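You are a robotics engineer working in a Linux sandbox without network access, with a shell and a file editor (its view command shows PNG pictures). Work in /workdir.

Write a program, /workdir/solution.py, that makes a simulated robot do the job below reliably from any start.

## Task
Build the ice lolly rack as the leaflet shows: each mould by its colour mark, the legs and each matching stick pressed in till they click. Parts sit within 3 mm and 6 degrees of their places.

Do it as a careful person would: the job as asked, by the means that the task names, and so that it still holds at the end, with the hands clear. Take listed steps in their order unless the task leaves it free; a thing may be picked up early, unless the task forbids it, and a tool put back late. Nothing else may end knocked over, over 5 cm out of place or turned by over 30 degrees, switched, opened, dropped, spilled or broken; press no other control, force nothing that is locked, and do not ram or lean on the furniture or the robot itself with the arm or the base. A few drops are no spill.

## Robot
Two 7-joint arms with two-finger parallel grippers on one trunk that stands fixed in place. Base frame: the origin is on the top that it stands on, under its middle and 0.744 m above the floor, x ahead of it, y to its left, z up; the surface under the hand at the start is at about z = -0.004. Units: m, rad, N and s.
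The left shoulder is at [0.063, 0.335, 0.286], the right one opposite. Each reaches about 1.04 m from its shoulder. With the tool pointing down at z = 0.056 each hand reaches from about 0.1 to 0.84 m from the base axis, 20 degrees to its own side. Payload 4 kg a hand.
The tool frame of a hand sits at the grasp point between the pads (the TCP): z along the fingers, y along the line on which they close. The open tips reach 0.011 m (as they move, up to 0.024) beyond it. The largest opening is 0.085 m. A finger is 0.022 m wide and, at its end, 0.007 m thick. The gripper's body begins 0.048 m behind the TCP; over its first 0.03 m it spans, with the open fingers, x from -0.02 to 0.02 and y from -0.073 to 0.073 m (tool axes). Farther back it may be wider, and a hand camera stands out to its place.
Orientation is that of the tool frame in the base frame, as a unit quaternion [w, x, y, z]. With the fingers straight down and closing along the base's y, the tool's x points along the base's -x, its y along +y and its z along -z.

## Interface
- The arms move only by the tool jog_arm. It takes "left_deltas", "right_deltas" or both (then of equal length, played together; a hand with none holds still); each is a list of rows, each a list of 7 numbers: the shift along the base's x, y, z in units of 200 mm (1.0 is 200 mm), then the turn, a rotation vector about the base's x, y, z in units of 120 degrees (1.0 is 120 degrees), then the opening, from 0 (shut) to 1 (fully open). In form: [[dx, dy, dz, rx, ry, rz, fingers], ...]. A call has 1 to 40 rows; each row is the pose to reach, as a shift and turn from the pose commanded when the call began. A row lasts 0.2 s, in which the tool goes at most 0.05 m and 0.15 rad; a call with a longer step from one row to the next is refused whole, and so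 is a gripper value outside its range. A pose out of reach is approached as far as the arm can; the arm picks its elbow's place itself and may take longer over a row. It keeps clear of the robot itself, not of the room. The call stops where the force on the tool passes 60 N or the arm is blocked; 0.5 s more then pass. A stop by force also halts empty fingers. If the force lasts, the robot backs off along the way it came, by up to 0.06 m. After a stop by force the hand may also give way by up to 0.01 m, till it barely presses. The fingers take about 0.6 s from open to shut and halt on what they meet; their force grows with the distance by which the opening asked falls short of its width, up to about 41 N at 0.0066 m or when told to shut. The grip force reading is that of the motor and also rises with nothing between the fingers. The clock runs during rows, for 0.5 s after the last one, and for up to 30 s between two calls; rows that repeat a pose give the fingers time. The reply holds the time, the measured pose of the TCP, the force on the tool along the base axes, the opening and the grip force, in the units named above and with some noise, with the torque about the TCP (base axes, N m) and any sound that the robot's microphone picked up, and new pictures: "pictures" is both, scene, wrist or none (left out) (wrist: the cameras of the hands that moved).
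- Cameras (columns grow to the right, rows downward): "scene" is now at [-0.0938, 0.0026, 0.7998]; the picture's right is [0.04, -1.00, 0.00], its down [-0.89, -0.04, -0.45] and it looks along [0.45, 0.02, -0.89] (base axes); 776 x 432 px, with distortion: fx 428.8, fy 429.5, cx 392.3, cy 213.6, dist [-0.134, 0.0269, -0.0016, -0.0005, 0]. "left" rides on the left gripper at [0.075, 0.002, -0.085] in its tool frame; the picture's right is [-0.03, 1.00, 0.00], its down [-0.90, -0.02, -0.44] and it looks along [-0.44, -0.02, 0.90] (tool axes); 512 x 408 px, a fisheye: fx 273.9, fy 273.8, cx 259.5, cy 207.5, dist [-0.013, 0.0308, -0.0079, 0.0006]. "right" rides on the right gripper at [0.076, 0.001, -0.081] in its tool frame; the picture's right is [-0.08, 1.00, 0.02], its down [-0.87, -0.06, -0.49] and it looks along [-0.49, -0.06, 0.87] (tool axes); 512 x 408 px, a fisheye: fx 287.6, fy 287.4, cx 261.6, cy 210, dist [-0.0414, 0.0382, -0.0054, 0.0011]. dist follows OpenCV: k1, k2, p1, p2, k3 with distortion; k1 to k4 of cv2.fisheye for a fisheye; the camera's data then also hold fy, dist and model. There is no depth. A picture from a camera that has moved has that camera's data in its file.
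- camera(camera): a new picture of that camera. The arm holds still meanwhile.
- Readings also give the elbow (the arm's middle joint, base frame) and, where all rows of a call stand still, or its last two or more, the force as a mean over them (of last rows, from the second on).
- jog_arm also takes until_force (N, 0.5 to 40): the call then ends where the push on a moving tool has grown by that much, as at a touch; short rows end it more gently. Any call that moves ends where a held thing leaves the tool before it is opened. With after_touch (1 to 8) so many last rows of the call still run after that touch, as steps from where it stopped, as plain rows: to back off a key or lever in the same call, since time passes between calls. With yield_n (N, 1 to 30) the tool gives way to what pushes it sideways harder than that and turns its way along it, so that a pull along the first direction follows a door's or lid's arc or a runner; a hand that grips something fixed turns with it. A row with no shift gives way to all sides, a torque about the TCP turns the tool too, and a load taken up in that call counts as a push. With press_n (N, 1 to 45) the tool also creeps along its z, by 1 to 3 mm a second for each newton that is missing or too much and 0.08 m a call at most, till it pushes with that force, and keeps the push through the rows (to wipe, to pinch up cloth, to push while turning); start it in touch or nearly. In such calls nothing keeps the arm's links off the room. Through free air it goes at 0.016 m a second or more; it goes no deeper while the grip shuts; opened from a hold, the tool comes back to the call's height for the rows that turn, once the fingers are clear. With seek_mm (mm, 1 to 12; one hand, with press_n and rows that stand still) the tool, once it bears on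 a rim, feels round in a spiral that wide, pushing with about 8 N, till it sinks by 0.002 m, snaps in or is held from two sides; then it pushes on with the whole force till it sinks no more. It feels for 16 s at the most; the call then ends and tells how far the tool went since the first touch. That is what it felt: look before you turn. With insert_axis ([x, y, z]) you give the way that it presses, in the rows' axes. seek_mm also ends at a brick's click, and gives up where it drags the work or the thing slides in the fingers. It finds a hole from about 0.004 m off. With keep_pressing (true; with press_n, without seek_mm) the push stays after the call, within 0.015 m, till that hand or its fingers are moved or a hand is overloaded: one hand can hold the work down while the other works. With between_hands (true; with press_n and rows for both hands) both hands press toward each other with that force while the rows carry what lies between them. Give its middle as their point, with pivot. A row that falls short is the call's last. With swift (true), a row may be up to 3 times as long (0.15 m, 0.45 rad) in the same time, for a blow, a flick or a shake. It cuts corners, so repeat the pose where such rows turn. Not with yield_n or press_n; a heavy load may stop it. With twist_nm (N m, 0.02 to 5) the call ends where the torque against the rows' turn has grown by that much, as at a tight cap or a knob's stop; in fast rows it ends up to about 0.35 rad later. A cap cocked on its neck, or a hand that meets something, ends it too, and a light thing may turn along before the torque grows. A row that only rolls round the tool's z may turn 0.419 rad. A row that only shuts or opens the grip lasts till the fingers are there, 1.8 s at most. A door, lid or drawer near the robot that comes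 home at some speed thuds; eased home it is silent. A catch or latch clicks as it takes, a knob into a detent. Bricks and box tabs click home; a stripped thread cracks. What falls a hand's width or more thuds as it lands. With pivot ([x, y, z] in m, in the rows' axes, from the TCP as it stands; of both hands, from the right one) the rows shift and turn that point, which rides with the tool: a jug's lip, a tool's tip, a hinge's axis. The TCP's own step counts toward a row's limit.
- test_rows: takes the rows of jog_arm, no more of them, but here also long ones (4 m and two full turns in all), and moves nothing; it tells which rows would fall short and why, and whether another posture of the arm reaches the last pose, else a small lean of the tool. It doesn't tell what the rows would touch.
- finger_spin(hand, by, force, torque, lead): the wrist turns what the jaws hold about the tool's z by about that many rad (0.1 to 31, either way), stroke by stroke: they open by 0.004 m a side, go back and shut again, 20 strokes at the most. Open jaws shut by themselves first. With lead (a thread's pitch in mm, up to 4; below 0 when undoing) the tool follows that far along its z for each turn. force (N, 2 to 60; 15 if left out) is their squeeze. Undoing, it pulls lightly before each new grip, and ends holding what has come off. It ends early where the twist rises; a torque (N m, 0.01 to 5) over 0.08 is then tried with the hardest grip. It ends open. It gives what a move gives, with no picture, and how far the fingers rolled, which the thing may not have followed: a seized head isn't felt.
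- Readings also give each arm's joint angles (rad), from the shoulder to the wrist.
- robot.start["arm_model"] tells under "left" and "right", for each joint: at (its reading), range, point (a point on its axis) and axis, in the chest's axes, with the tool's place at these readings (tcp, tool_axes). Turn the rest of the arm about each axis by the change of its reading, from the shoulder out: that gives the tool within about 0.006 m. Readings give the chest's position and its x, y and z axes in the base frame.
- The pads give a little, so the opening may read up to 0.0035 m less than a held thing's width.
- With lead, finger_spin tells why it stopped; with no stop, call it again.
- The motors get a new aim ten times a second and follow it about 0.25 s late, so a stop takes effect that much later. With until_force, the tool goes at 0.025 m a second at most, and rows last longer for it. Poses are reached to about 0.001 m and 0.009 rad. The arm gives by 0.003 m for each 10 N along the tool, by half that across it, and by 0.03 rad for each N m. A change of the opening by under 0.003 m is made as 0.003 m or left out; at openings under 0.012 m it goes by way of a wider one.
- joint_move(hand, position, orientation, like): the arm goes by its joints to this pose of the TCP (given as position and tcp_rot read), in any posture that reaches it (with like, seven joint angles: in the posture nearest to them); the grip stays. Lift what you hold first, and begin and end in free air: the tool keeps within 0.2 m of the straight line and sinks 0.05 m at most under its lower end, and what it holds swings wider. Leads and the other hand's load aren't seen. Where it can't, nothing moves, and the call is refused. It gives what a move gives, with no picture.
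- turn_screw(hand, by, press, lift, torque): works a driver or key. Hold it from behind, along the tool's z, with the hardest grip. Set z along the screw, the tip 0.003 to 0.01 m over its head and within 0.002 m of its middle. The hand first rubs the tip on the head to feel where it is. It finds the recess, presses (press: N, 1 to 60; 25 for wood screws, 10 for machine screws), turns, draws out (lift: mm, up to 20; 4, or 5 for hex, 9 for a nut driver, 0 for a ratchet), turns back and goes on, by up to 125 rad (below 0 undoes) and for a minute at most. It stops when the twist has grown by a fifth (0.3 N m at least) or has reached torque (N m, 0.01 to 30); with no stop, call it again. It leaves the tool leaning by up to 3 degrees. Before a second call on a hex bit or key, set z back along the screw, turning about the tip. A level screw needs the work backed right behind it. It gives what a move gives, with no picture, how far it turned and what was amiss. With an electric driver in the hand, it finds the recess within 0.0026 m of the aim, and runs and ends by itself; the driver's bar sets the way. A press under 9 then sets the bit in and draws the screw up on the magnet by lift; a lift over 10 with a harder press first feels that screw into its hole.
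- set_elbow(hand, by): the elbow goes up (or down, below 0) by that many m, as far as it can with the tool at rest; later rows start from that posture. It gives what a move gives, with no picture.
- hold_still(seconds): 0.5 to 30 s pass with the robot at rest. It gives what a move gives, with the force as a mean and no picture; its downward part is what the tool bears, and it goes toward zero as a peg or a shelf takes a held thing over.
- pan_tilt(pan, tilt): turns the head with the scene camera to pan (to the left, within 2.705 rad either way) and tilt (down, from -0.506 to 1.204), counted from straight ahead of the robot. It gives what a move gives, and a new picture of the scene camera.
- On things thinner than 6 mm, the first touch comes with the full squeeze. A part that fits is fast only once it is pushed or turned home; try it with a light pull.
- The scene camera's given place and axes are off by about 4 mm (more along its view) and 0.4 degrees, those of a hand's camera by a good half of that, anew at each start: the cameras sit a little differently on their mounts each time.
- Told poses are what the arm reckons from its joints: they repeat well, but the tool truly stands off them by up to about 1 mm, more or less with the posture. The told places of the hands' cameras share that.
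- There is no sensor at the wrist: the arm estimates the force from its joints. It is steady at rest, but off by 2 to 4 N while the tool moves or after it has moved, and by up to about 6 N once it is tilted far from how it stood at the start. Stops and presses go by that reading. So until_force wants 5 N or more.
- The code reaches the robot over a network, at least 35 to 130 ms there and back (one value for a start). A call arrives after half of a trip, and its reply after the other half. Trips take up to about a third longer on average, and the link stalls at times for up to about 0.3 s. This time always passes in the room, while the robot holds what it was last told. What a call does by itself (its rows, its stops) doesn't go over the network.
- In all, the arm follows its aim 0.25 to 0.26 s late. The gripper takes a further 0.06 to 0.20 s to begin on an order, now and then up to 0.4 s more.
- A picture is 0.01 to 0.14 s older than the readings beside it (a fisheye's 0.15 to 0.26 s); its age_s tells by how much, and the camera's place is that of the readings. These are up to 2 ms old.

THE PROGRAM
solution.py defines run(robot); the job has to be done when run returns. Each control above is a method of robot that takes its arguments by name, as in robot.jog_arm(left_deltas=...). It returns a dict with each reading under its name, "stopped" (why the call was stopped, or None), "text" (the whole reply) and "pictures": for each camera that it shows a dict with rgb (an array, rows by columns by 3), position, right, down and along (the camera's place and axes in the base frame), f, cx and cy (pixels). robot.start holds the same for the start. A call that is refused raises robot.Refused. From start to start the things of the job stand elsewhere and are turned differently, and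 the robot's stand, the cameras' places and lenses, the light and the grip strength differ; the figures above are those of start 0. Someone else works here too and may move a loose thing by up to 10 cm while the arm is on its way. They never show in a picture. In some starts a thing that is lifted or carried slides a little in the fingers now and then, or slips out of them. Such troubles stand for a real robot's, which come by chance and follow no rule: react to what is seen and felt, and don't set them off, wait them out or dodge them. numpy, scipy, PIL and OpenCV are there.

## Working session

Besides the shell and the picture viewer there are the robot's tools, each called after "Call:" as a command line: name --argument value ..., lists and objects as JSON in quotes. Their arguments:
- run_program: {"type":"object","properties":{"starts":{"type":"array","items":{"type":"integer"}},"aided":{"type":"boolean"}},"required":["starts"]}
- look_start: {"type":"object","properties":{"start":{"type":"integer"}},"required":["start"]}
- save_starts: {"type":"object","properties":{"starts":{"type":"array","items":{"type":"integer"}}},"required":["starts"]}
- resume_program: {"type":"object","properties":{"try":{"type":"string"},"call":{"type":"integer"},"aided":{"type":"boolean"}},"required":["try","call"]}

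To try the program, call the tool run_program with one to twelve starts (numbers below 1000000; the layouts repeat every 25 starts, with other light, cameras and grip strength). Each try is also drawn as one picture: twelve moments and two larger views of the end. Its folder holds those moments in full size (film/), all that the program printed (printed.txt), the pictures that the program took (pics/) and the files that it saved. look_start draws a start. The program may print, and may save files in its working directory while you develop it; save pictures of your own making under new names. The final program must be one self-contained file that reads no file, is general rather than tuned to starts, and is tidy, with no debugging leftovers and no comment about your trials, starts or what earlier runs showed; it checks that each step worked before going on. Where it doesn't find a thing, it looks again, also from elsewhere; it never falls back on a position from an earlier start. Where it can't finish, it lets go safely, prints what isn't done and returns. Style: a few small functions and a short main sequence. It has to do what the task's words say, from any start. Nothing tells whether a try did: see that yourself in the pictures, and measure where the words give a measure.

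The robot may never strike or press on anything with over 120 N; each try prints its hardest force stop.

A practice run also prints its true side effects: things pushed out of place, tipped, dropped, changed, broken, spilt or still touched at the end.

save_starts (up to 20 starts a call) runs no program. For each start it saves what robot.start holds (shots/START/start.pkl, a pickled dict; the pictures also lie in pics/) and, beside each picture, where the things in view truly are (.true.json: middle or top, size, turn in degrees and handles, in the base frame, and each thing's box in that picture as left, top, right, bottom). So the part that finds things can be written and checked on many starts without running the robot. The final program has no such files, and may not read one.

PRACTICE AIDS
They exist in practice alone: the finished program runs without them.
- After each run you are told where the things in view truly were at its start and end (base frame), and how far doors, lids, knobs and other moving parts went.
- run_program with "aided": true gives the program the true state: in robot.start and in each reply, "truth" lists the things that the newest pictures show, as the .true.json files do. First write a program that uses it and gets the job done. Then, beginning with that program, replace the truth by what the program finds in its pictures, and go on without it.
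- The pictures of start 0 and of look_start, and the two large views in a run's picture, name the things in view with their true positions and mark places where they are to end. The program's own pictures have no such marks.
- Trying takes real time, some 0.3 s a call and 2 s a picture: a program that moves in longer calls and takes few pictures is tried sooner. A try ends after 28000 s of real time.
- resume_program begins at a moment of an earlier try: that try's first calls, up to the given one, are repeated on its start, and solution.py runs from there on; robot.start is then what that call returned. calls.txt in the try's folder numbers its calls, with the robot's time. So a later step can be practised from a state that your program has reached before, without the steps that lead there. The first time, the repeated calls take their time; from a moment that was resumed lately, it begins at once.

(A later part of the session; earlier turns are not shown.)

```bash
cd /workdir && ls && wc -l p*.py
```

```text
__pycache__
_all.py
a.txt
b.txt
bak
body.py
both.sh
brief.py
build.sh
colstat.py
debug.py
dev.py
dry.py
ds.py
e1.py
ed.py
fix_ba.pkl
geo.py
lg.sh
montage.py
mot.py
mv.py
off.sh
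p1_core.py
p2_search.py
p3_things.py
p4_hand.py
p5_scene.py
p6_grips.py
p7_job.py
pics
res.json
res.py
res.sh
rp.py
runs
shapes0.py
shots
show.py
solution.py
start0
sv
sv.py
t1.py
t10.py
t11.py
t12.py
t13.py
t14.py
t15.py
t16.py
t17.py
t18.py
t19.py
t2.py
t20.py
t21.py
t22.py
t23.py
t23.txt
t24.py
t25.py
t26.py
t27.py
t28.py
t29.py
t3.py
t30.py
t31.py
t4.py
t5.py
t6.py
t7.py
t8.py
t9.py
truth.py
v
x1.py
x2.py
xp.py
  205 p1_core.py
  249 p2_search.py
  143 p3_things.py
  206 p4_hand.py
  232 p5_scene.py
  154 p6_grips.py
  301 p7_job.py
 1490 total
```

```bash
cd /workdir && cat p1_*.py p2_*.py
```

```text
"""Builds the ice lolly rack in the leaflet's order: legs, plate, moulds, sticks.

Things are found in the hand cameras' pictures by matching their shapes. A part that
stands is taken from above by the hand that suits it best. A part that lies is pinched
by the left hand, turned upright and passed to the right one.
"""
from contextlib import suppress
from dataclasses import dataclass, field, replace
from functools import cached_property, lru_cache, partial
from itertools import product

import cv2
import numpy as np
from numpy.linalg import inv, norm
from scipy.spatial import ConvexHull
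from scipy.spatial.transform import Rotation

MM = 0.001
HUES = {"teal": 178, "blue": 223, "purple": 273, "pink": 342,
        "red": 2, "orange": 23, "yellow": 46, "green": 112}
HOLES = {colour: (52 * (k % 4) - 78, 36 if k < 4 else -36) for k, colour in enumerate(HUES)}
SOCKETS = (-114, 114)


class Failed(Exception):
    """A step did not work."""


# ---------------------------------------------------------------- poses

def pose(at=(0, 0, 0), turn=(0, 0, 0)):
    frame = np.eye(4)
    frame[:3, :3] = cv2.Rodrigues(np.array(turn, float))[0]
    frame[:3, 3] = at
    return frame


def level(at, yaw):
    return pose(at, (0, 0, yaw))


def downward(at, yaw):
    """A tool that points down, with its camera toward the yaw."""
    return level(at, yaw) @ pose(turn=(np.pi, 0, 0))


def raised(frame, by):
    return pose((0, 0, by)) @ frame


def moved_to(frame, at):
    return pose(at - frame[:3, 3]) @ frame


def apply(frame, points):
    return np.asarray(points, float) @ frame[:3, :3].T + frame[:3, 3]


def unit(vectors):
    return vectors / (norm(vectors, axis=-1, keepdims=True) + 1e-12)


def wrap(angle, period=2 * np.pi):
    return (angle + period / 2) % period - period / 2


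def bearing(vector):
    return np.arctan2(vector[1], vector[0])


def tilt_of(frame):
    return np.arccos(np.clip(frame[2, 2], -1, 1))


def change(start, end):
    """The shift and the turn that lead from one pose to the other."""
    return end[:3, 3] - start[:3, 3], Rotation.from_matrix(end[:3, :3] @ start[:3, :3].T).as_rotvec()


def between(start, end, share):
    shift, turn = change(start, end)
    return moved_to(pose(turn=turn * share) @ start, start[:3, 3] + shift * share)


def apart(one, other):
    return norm(one[:3, 3] - other[:3, 3])


def around(at, reach):
    return [(middle - reach, middle + reach) for middle in at[:2]]


# ---------------------------------------------------------------- shapes, given in mm

def ring(length, width, z, at=(0, 0), radius=0):
    """Corners of a level, rounded rectangle, counter-clockwise."""
    corners = []
    for quarter, (sx, sy) in enumerate(((1, 1), (-1, 1), (-1, -1), (1, -1))):
        for angle in (quarter + np.linspace(0, 1, 4 if radius else 1)) * np.pi / 2:
            corners.append((at[0] + sx * (length / 2 - radius) + radius * np.cos(angle),
                            at[1] + sy * (width / 2 - radius) + radius * np.sin(angle), z))
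    return np.array(corners)


def oval(length, width, *heights):
    """Corners of a level, squarish ellipse at each of the heights."""
    angles = np.linspace(0, 2 * np.pi, 20, endpoint=False)
    circle = np.column_stack([np.cos(angles), np.sin(angles)])
    corners = circle / norm(circle, 3, axis=1, keepdims=True) * (length / 2, width / 2)
    return np.array([(x, y, z) for z in heights for x, y in corners])


def box(length, width, bottom, top, at=(0, 0)):
    return np.vstack([ring(length, width, z, at) for z in (bottom, top)])


def edge_samples(start, end, face, other_face, outward):
    """Rows of: a point on the edge, its direction, the two faces' normals, the way out."""
    count = int(np.ceil(norm(end - start) / (3 * MM)))
    direction = unit(end - start)
    return [(start + (end - start) * (k + 0.5) / count, direction, face, other_face, outward) for k in range(count)]


class Solid:
    """A convex body."""

    def __init__(self, corners):
        self.hull = ConvexHull(corners)
        planes = np.unique(self.hull.equations.round(6), axis=0)
        self.normals, self.offsets = planes[:, :3], planes[:, 3:]

    def distance(self, points):
        return (self.normals @ points.T + self.offsets).max(0)

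    def hit(self, eye, rays, grown=0.0):
        """How far each ray goes till it enters the body; inf if it misses."""
        slope = self.normals @ rays.T + 1e-12
        reach = (grown - self.offsets - self.normals @ eye[:, None]) / slope
        enter = np.where(slope < 0, reach, 0).max(0)
        return np.where((0 < enter) & (enter < np.where(slope > 0, reach, np.inf).min(0)), enter, np.inf)

    def edges(self):
        hull, rows = self.hull, []
        for face, neighbours in enumerate(hull.neighbors):
            for corner, other in enumerate(neighbours):
                a, b = hull.equations[[face, other], :3]
                if face < other and a @ b < 0.999:
                    rows += edge_samples(*hull.points[np.delete(hull.simplices[face], corner)], a, b, unit(a + b))
        return rows


class Shape:
    """Convex bodies, and the rims of bright level faces (holes run clockwise)."""

    def __init__(self, scale, bodies=(), rims=()):
        self.solids = [Solid(corners * scale * MM) for corners in bodies]
        up = np.array([0, 0, 1.0])
        groups = [[row for rim in rims for a, b in zip(rim, np.roll(rim, -1, 0))
                   for row in edge_samples(a * scale * MM, b * scale * MM, up, -up, unit(np.cross(b - a, up)))]]
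        groups += [solid.edges() for solid in self.solids]
        self.samples = np.array(sum(groups, []))
        self.owner = np.repeat(np.arange(len(groups)) - 1, [len(group) for group in groups])
        self.radius = norm(self.samples[:, 0], axis=1).max()

    @cached_property
    def points(self):
        return np.vstack([self.samples[::3, 0]] + [solid.hull.points for solid in self.solids])

    def distance(self, points):
        return np.min([solid.distance(points) for solid in self.solids], axis=0)

    def gap(self, other, frame):
        """The distance to another shape at that pose in this one's frame; below 0 if they overlap."""
        return min(self.distance(apply(frame, other.points)).min(), other.distance(apply(inv(frame), self.points)).min())

    def outline(self, eye):
        """Points, directions and ways out of the outline seen from the eye."""
        sight = self.samples[:, 0] - eye
        grazing = (self.samples[:, 2] * sight).sum(1) * (self.samples[:, 3] * sight).sum(1) < 0
        samples, owner, sight = self.samples[grazing], self.owner[grazing], sight[grazing]
        limit = np.where(owner < 0, norm(sight, axis=1) - MM, 1e3)
        free = np.ones(len(samples), bool)
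        for k, solid in enumerate(self.solids):
            free &= (owner == k) | (solid.hit(eye, unit(sight)) > limit)
        return samples[free, 0], samples[free, 1], samples[free, 4]


def tip_reach(opening):
    """How far the finger tips reach beyond the TCP at an opening."""
    return np.sqrt(0.05715 ** 2 - (opening / 2 - 0.005) ** 2) - 0.0325


@lru_cache(maxsize=None)
def gripper_in_mm(opening):
    half, tip = opening / 2, tip_reach(opening * MM) / MM
    finger = [(22, half, half + 7, tip - 37, tip), (18, half + 7, half + 14, tip - 40, tip - 5),
              (40, half + 1, half + 32, tip - 60, tip - 38), (40, 10, 62 + half / 6, -95, tip - 55)]
    fingers = [box(length, outer - inner, back, front, (0, side * (inner + outer) / 2))
               for length, inner, outer, back, front in finger for side in (1, -1)]
    palm, camera = box(72, 88, -140, -63), box(34, 32, -118, -80, (86, 0))
    return Shape(1, fingers + [palm, camera, box(125, 92, -185, -140, (17, 0)), oval(100, 100, -350, -185)])


def gripper(opening):
    return gripper_in_mm(round(opening / MM))
# ---------------------------------------------------------------- pictures

def sample(image, pixels):
    return cv2.remap(image, pixels.astype(np.float32), None, cv2.INTER_LINEAR)


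def make_channel(rgb, name):
    """A picture of how much each pixel looks like what the name says."""
    if name == "white":
        return rgb.min(2)
    if name == "dark":
        return -rgb.max(2)
    if name == "relief":
        light = np.log(rgb.min(2) + 0.15)
        return np.clip(4 * (cv2.GaussianBlur(light, (0, 0), 0.8) - cv2.GaussianBlur(light, (0, 0), 4)), -0.5, 0.5)
    hue, saturation, value = cv2.split(cv2.cvtColor(cv2.GaussianBlur(rgb, (0, 0), 0.7), cv2.COLOR_RGB2HSV))
    purity = saturation * value / (value + 0.1)
    if name == "plain":
        return -np.maximum(np.tanh(np.hypot(*np.gradient(np.log(value + 0.15))) / 0.05), purity > 0.3)
    off = np.abs(wrap(hue - HUES[name], 360))
    rival = np.min([np.abs(wrap(hue - HUES[other], 360)) for other in HUES if other != name], axis=0)
    return purity * np.clip((rival - off) / 8 + 0.75, 0, 1) * np.clip((35 - off) / 10, 0, 1)


class View:
    """A fisheye picture, its camera's pose and how far each ray is free of known things."""

    COARSE = 4

    def __init__(self, picture, tool, opening):
        self.tool, self.opening, self.channels = tool, opening, {}
        axes = Rotation.from_matrix(np.column_stack([picture[way] for way in ("right", "down", "along")]))
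        self.frame = self.told = pose(picture["position"], axes.as_rotvec())
        self.focal = np.array([picture["f"], picture["fy"]])
        self.centre = np.array([picture["cx"], picture["cy"]])
        self.lens = np.append(np.asarray(picture["dist"])[3::-1], 1)
        rgb = picture["rgb"].astype(np.float32)
        lit = rgb[::4, ::4].reshape(-1, 3)
        lit = lit[lit.mean(1) >= np.median(lit.mean(1))] + 1e-3
        self.rgb = (rgb / np.median(lit / lit.mean(1, keepdims=True), axis=0) / np.median(lit)).astype(np.float32)
        rows, columns = np.mgrid[:rgb.shape[0]:self.COARSE, :rgb.shape[1]:self.COARSE]
        self.rays = self.directions(np.dstack([columns, rows]) + (self.COARSE - 1) / 2)
        self.hide_behind([])

    def channel(self, name):
        if name not in self.channels:
            self.channels[name] = make_channel(self.rgb, name).astype(np.float32)
        return self.channels[name]

    def directions(self, pixels):
        flat = (pixels - self.centre) / self.focal
        angle = radius = norm(flat, axis=-1, keepdims=True)
        for _ in range(6):
            angle = radius / np.polyval(self.lens, angle ** 2)
        return np.concatenate([unit(flat) * np.sin(angle), np.cos(angle)], -1)

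    def project(self, points):
        local = (points - self.frame[:3, 3]) @ self.frame[:3, :3]
        radius = np.hypot(local[..., :1], local[..., 1:2]) + 1e-12
        angle = np.arctan2(radius, local[..., 2:])
        return self.centre + self.focal * local[..., :2] * (angle * np.polyval(self.lens, angle ** 2) / radius)

    def depth(self, shape, frame, grown=0.0):
        """How far each ray goes till it meets a shape; inf where it misses."""
        local = inv(frame) @ self.frame
        eye, rays = local[:3, 3], self.rays @ local[:3, :3].T
        near = eye @ eye - (rays @ eye) ** 2 < (shape.radius + 5 * MM) ** 2
        depth = np.full(near.shape, np.inf, np.float32)
        for solid in shape.solids:
            depth[near] = np.minimum(depth[near], solid.hit(eye, rays[near], grown))
        return depth

    def hide_behind(self, bodies):
        self.free = np.where(self.rays[..., 2] > 0.55, 10, 0).astype(np.float32)
        self.free[[0, -1]] = self.free[:, [0, -1]] = 0
        for shape, frame in bodies:
            self.free = np.minimum(self.free, self.depth(shape, frame, 3 * MM) + 5 * MM)

    def sees(self, points, pixels):
        column, row = np.moveaxis(np.clip(pixels / self.COARSE, 0, np.array(self.free.shape[::-1]) - 1), -1, 0)
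        return norm(points - self.frame[:3, 3], axis=-1) < self.free[row.astype(int), column.astype(int)]


# ---------------------------------------------------------------- matching shapes

@dataclass
class Look:
    """How a thing shows in pictures, and the ways in which it may rest."""

    shape: Shape
    rests: list
    channel: str = "white"      # in which its outline shows
    cue: str = "relief"         # in which it is searched for
    step: float = 2 * MM        # of the search
    period: float = np.pi       # of its turns about the vertical
    tilt: float = 0.0           # how far it may lean from a rest
    guesses: int = 12           # how many of the search's finds are matched closely
    enough: float = 0.45        # the support from which it counts as found
    probes: list = None         # points where the cue is high, and low
    marks: dict = field(default_factory=dict)

    def __post_init__(self):
        if self.probes is None:
            samples = self.shape.samples[np.linspace(0, len(self.shape.samples) - 1, 80).astype(int)]
            self.probes = [samples[:, 0] + by * samples[:, 4] for by in (-2 * MM, 1.5 * self.step)]


@dataclass
class Match:
    """A pose, the share of its outline that lies on edges, and how many points of it are in sight."""

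    frame: np.ndarray
    share: float = 0
    seen: int = 0

    @property
    def support(self):
        return self.share * self.seen / (self.seen + 10)


def match_edges(shape, frame, view, channel, reach):
    """For each outline point in sight: its place, its pull on the picture, the gap to the nearest edge."""
    points, along, out = shape.outline(apply(inv(frame), view.frame[:3, 3]))
    points = apply(frame, points)
    pixels = view.project(points)
    seen = view.sees(points, pixels)
    if not seen.any():
        return np.zeros((0, 3)), np.zeros((0, 3)), np.zeros(0)
    points, pixels = points[seen], pixels[seen]
    slopes = (view.project(points[:, None] + 1e-5 * np.eye(3)) - pixels[:, None]) / 1e-5
    along, out = (np.einsum("ni,nij->nj", way[seen] @ frame[:3, :3].T, slopes) for way in (along, out))
    normal = unit(along[:, ::-1] * (1, -1))
    normal *= np.where((normal * out).sum(1) < 0, -1, 1)[:, None]
    steps = np.arange(-reach - 3, reach + 3.1, 0.5)
    profile = sample(view.channel(channel), pixels[:, None] + steps[:, None] * normal[:, None])
    fall = cv2.GaussianBlur(profile[:, :-2] - profile[:, 2:], (5, 1), 1.0)
    inside, outside = profile[:, :-12], profile[:, 12:]
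    valid = inside - outside > (np.maximum(0.12, outside / 2) if channel in HUES else 0.06)
    score = fall[:, 5:-5] * valid * np.exp(-(steps[6:-6] / reach) ** 2)
    best, each = score.argmax(1) + 5, np.arange(len(points))
    before, peak, after = (fall[each, best + k] for k in (-1, 0, 1))
    gap = steps[best + 1] + np.clip(0.25 * (after - before) / np.maximum(2 * peak - before - after, 1e-6), -1, 1)
    return points, np.einsum("nij,nj->ni", slopes, normal), np.where(score.max(1) > 0.01, gap, 1e3)


def fit(shape, frame, views, channel, slack, reaches=(8, 6, 4, 3, 2, 2), axes=np.eye(3)):
    """Moves a shape onto its edges in the views.

    slack: how far it may shift along the axes, turn about them, and grow.
    """
    slack, moved = np.append(slack, 0.3), np.zeros(8)
    for reach in reaches:
        edges = [match_edges(shape, frame, view, channel, reach) for view in views]
        points, pull, gap = map(np.concatenate, zip(*edges))
        if len(gap) < 10:
            return Match(frame)
        arm = points - frame[:3, 3]
        slopes = np.column_stack([pull @ axes, np.cross(arm, pull) @ axes, (arm * pull).sum(1), np.ones(len(gap))])
        slopes, step = slopes * slack, np.zeros(8)
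        for width in (1.5 * reach, reach, 0.75 * reach):
            weighted = slopes.T * np.clip(1 - ((gap - slopes @ step) / width) ** 2, 0, 1) ** 2 / reach
            step = np.linalg.solve(weighted @ slopes + np.eye(8), weighted @ gap - moved)
        moved[:7] += step[:7]
        shift, turn, (growth, _) = np.split(step * slack, (3, 6))
        frame = moved_to(pose(turn=axes @ turn) @ frame @ np.diag([1 + growth] * 3 + [1]), frame[:3, 3] + axes @ shift)
    on_edge = np.abs(gap - slopes @ step) < np.maximum(1.2, 0.8 * MM * norm(pull, axis=1))
    return Match(frame, on_edge.mean(), max(len(edge[0]) for edge in edges))


class Evidence:
    """What the views show of a channel on a grid over an area, layer by layer."""

    def __init__(self, views, channel, area, step, border):
        self.views, self.channel, self.step, self.layers = views, channel, step, {}
        self.border = int(border / step) + 2
        self.xs, self.ys = (np.arange(low - self.border * step, high + (self.border + 1) * step, step)
                            for low, high in area)

    def layer(self, number):
        if number not in self.layers:
            points = np.stack(np.broadcast_arrays(self.xs[:, None], self.ys, self.step * number), -1)
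            total, count = 0, 0.5
            for view in self.views:
                pixels = view.project(points)
                weight = view.sees(points, pixels) * (0.35 / norm(points - view.frame[:3, 3], axis=-1)) ** 2
                total, count = total + weight * sample(view.channel(self.channel), pixels), count + weight
            self.layers[number] = (total / count).astype(np.float32)
        return self.layers[number]

    def mean_at(self, points):
        """The mean over the points, for each shift of them to a place in the area."""
        rows, columns = len(self.xs) - 2 * self.border, len(self.ys) - 2 * self.border
        total = np.zeros((rows, columns), np.float32)
        for row, column, layer in np.rint(points / self.step + (self.border, self.border, 0)).astype(int):
            total += self.layer(layer)[row:row + rows, column:column + columns]
        return total / len(points)

    def peaks(self, inside, outside, rest, yaws, count=4):
        """The shifts and turns of a resting shape at which its inside stands out most, with their scores."""
        best = turns = -1.0
        for yaw in yaws:
            frame = level((0, 0, 0), yaw) @ rest
            score = self.mean_at(apply(frame, inside)) - self.mean_at(apply(frame, outside))
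            best, turns = np.maximum(score, best), np.where(score > best, yaw, turns)
        for _ in range(count):
            row, column = np.unravel_index(best.argmax(), best.shape)
            at = self.xs[row + self.border], self.ys[column + self.border], 0
            yield best[row, column], level(at, turns[row, column]) @ rest
            cv2.circle(best, (int(column), int(row)), int(0.02 / self.step), -1, -1)


def marks_seen(marks, frame, views):
    """How clearly the views show the colour marks of a thing at that pose."""
    total = 0
    for view, (colour, at) in product(views, marks.items()):
        point = apply(frame, [[at]])
        pixel = view.project(point)
        total += (view.sees(point, pixel) * sample(view.channel(colour), pixel)).item()
    return total


def colour_covered(look, frame, views):
    """By how many patches of the views a shape at that pose covers more of its colour than of others."""
    total = 0
    for view in views:
        shade = cv2.resize(view.channel(look.channel), view.free.shape[::-1])
        total += (np.minimum(shade[view.depth(look.shape, frame) < view.free] / 0.15, 2) - 1).sum()
    return total


def recognise(look, views, area, table, vacant=lambda frame: True):
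    """The best match of a look at a vacant place in the area; what lies is also tried end for end."""
    def best_of(guesses):
        slack = (0.01, 0.01, 0.003, look.tilt, look.tilt, 0.2, 0)
        matches = [(score, fit(look.shape, frame, views, look.channel, slack)) for score, frame in guesses]
        if look.cue in HUES:
            matches = [(colour_covered(look, match.frame, views), match) for _, match in matches]
        return max(matches, key=lambda pair: (vacant(pair[1].frame), pair[0] * pair[1].support ** 2))[1]

    radius = norm(np.vstack(look.probes), axis=1).max()
    evidence = Evidence(views, look.cue, area, look.step, radius)
    yaws = np.arange(-look.period / 2, look.period / 2, 2 * look.step / radius)
    peaks = [peak for rest in look.rests for peak in evidence.peaks(*look.probes, raised(rest, table), yaws)]
    best = best_of(sorted(peaks, key=lambda peak: (vacant(peak[1]), peak[0]))[-look.guesses:])
    if look.cue in HUES and tilt_of(best.frame) > 0.6:
        best = best_of((0, best.frame @ pose(turn=(0, flip + swing, 0)) @ pose(turn=(nod, 0, 0)))
                       for flip, swing, nod in product((0, np.pi), (0, -0.3, 0.3), (0, -0.3, 0.3)))
    best.frame = max(best.frame, best.frame @ level((0, 0, 0), np.pi), key=lambda frame: marks_seen(look.marks, frame, views))
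    return best
```

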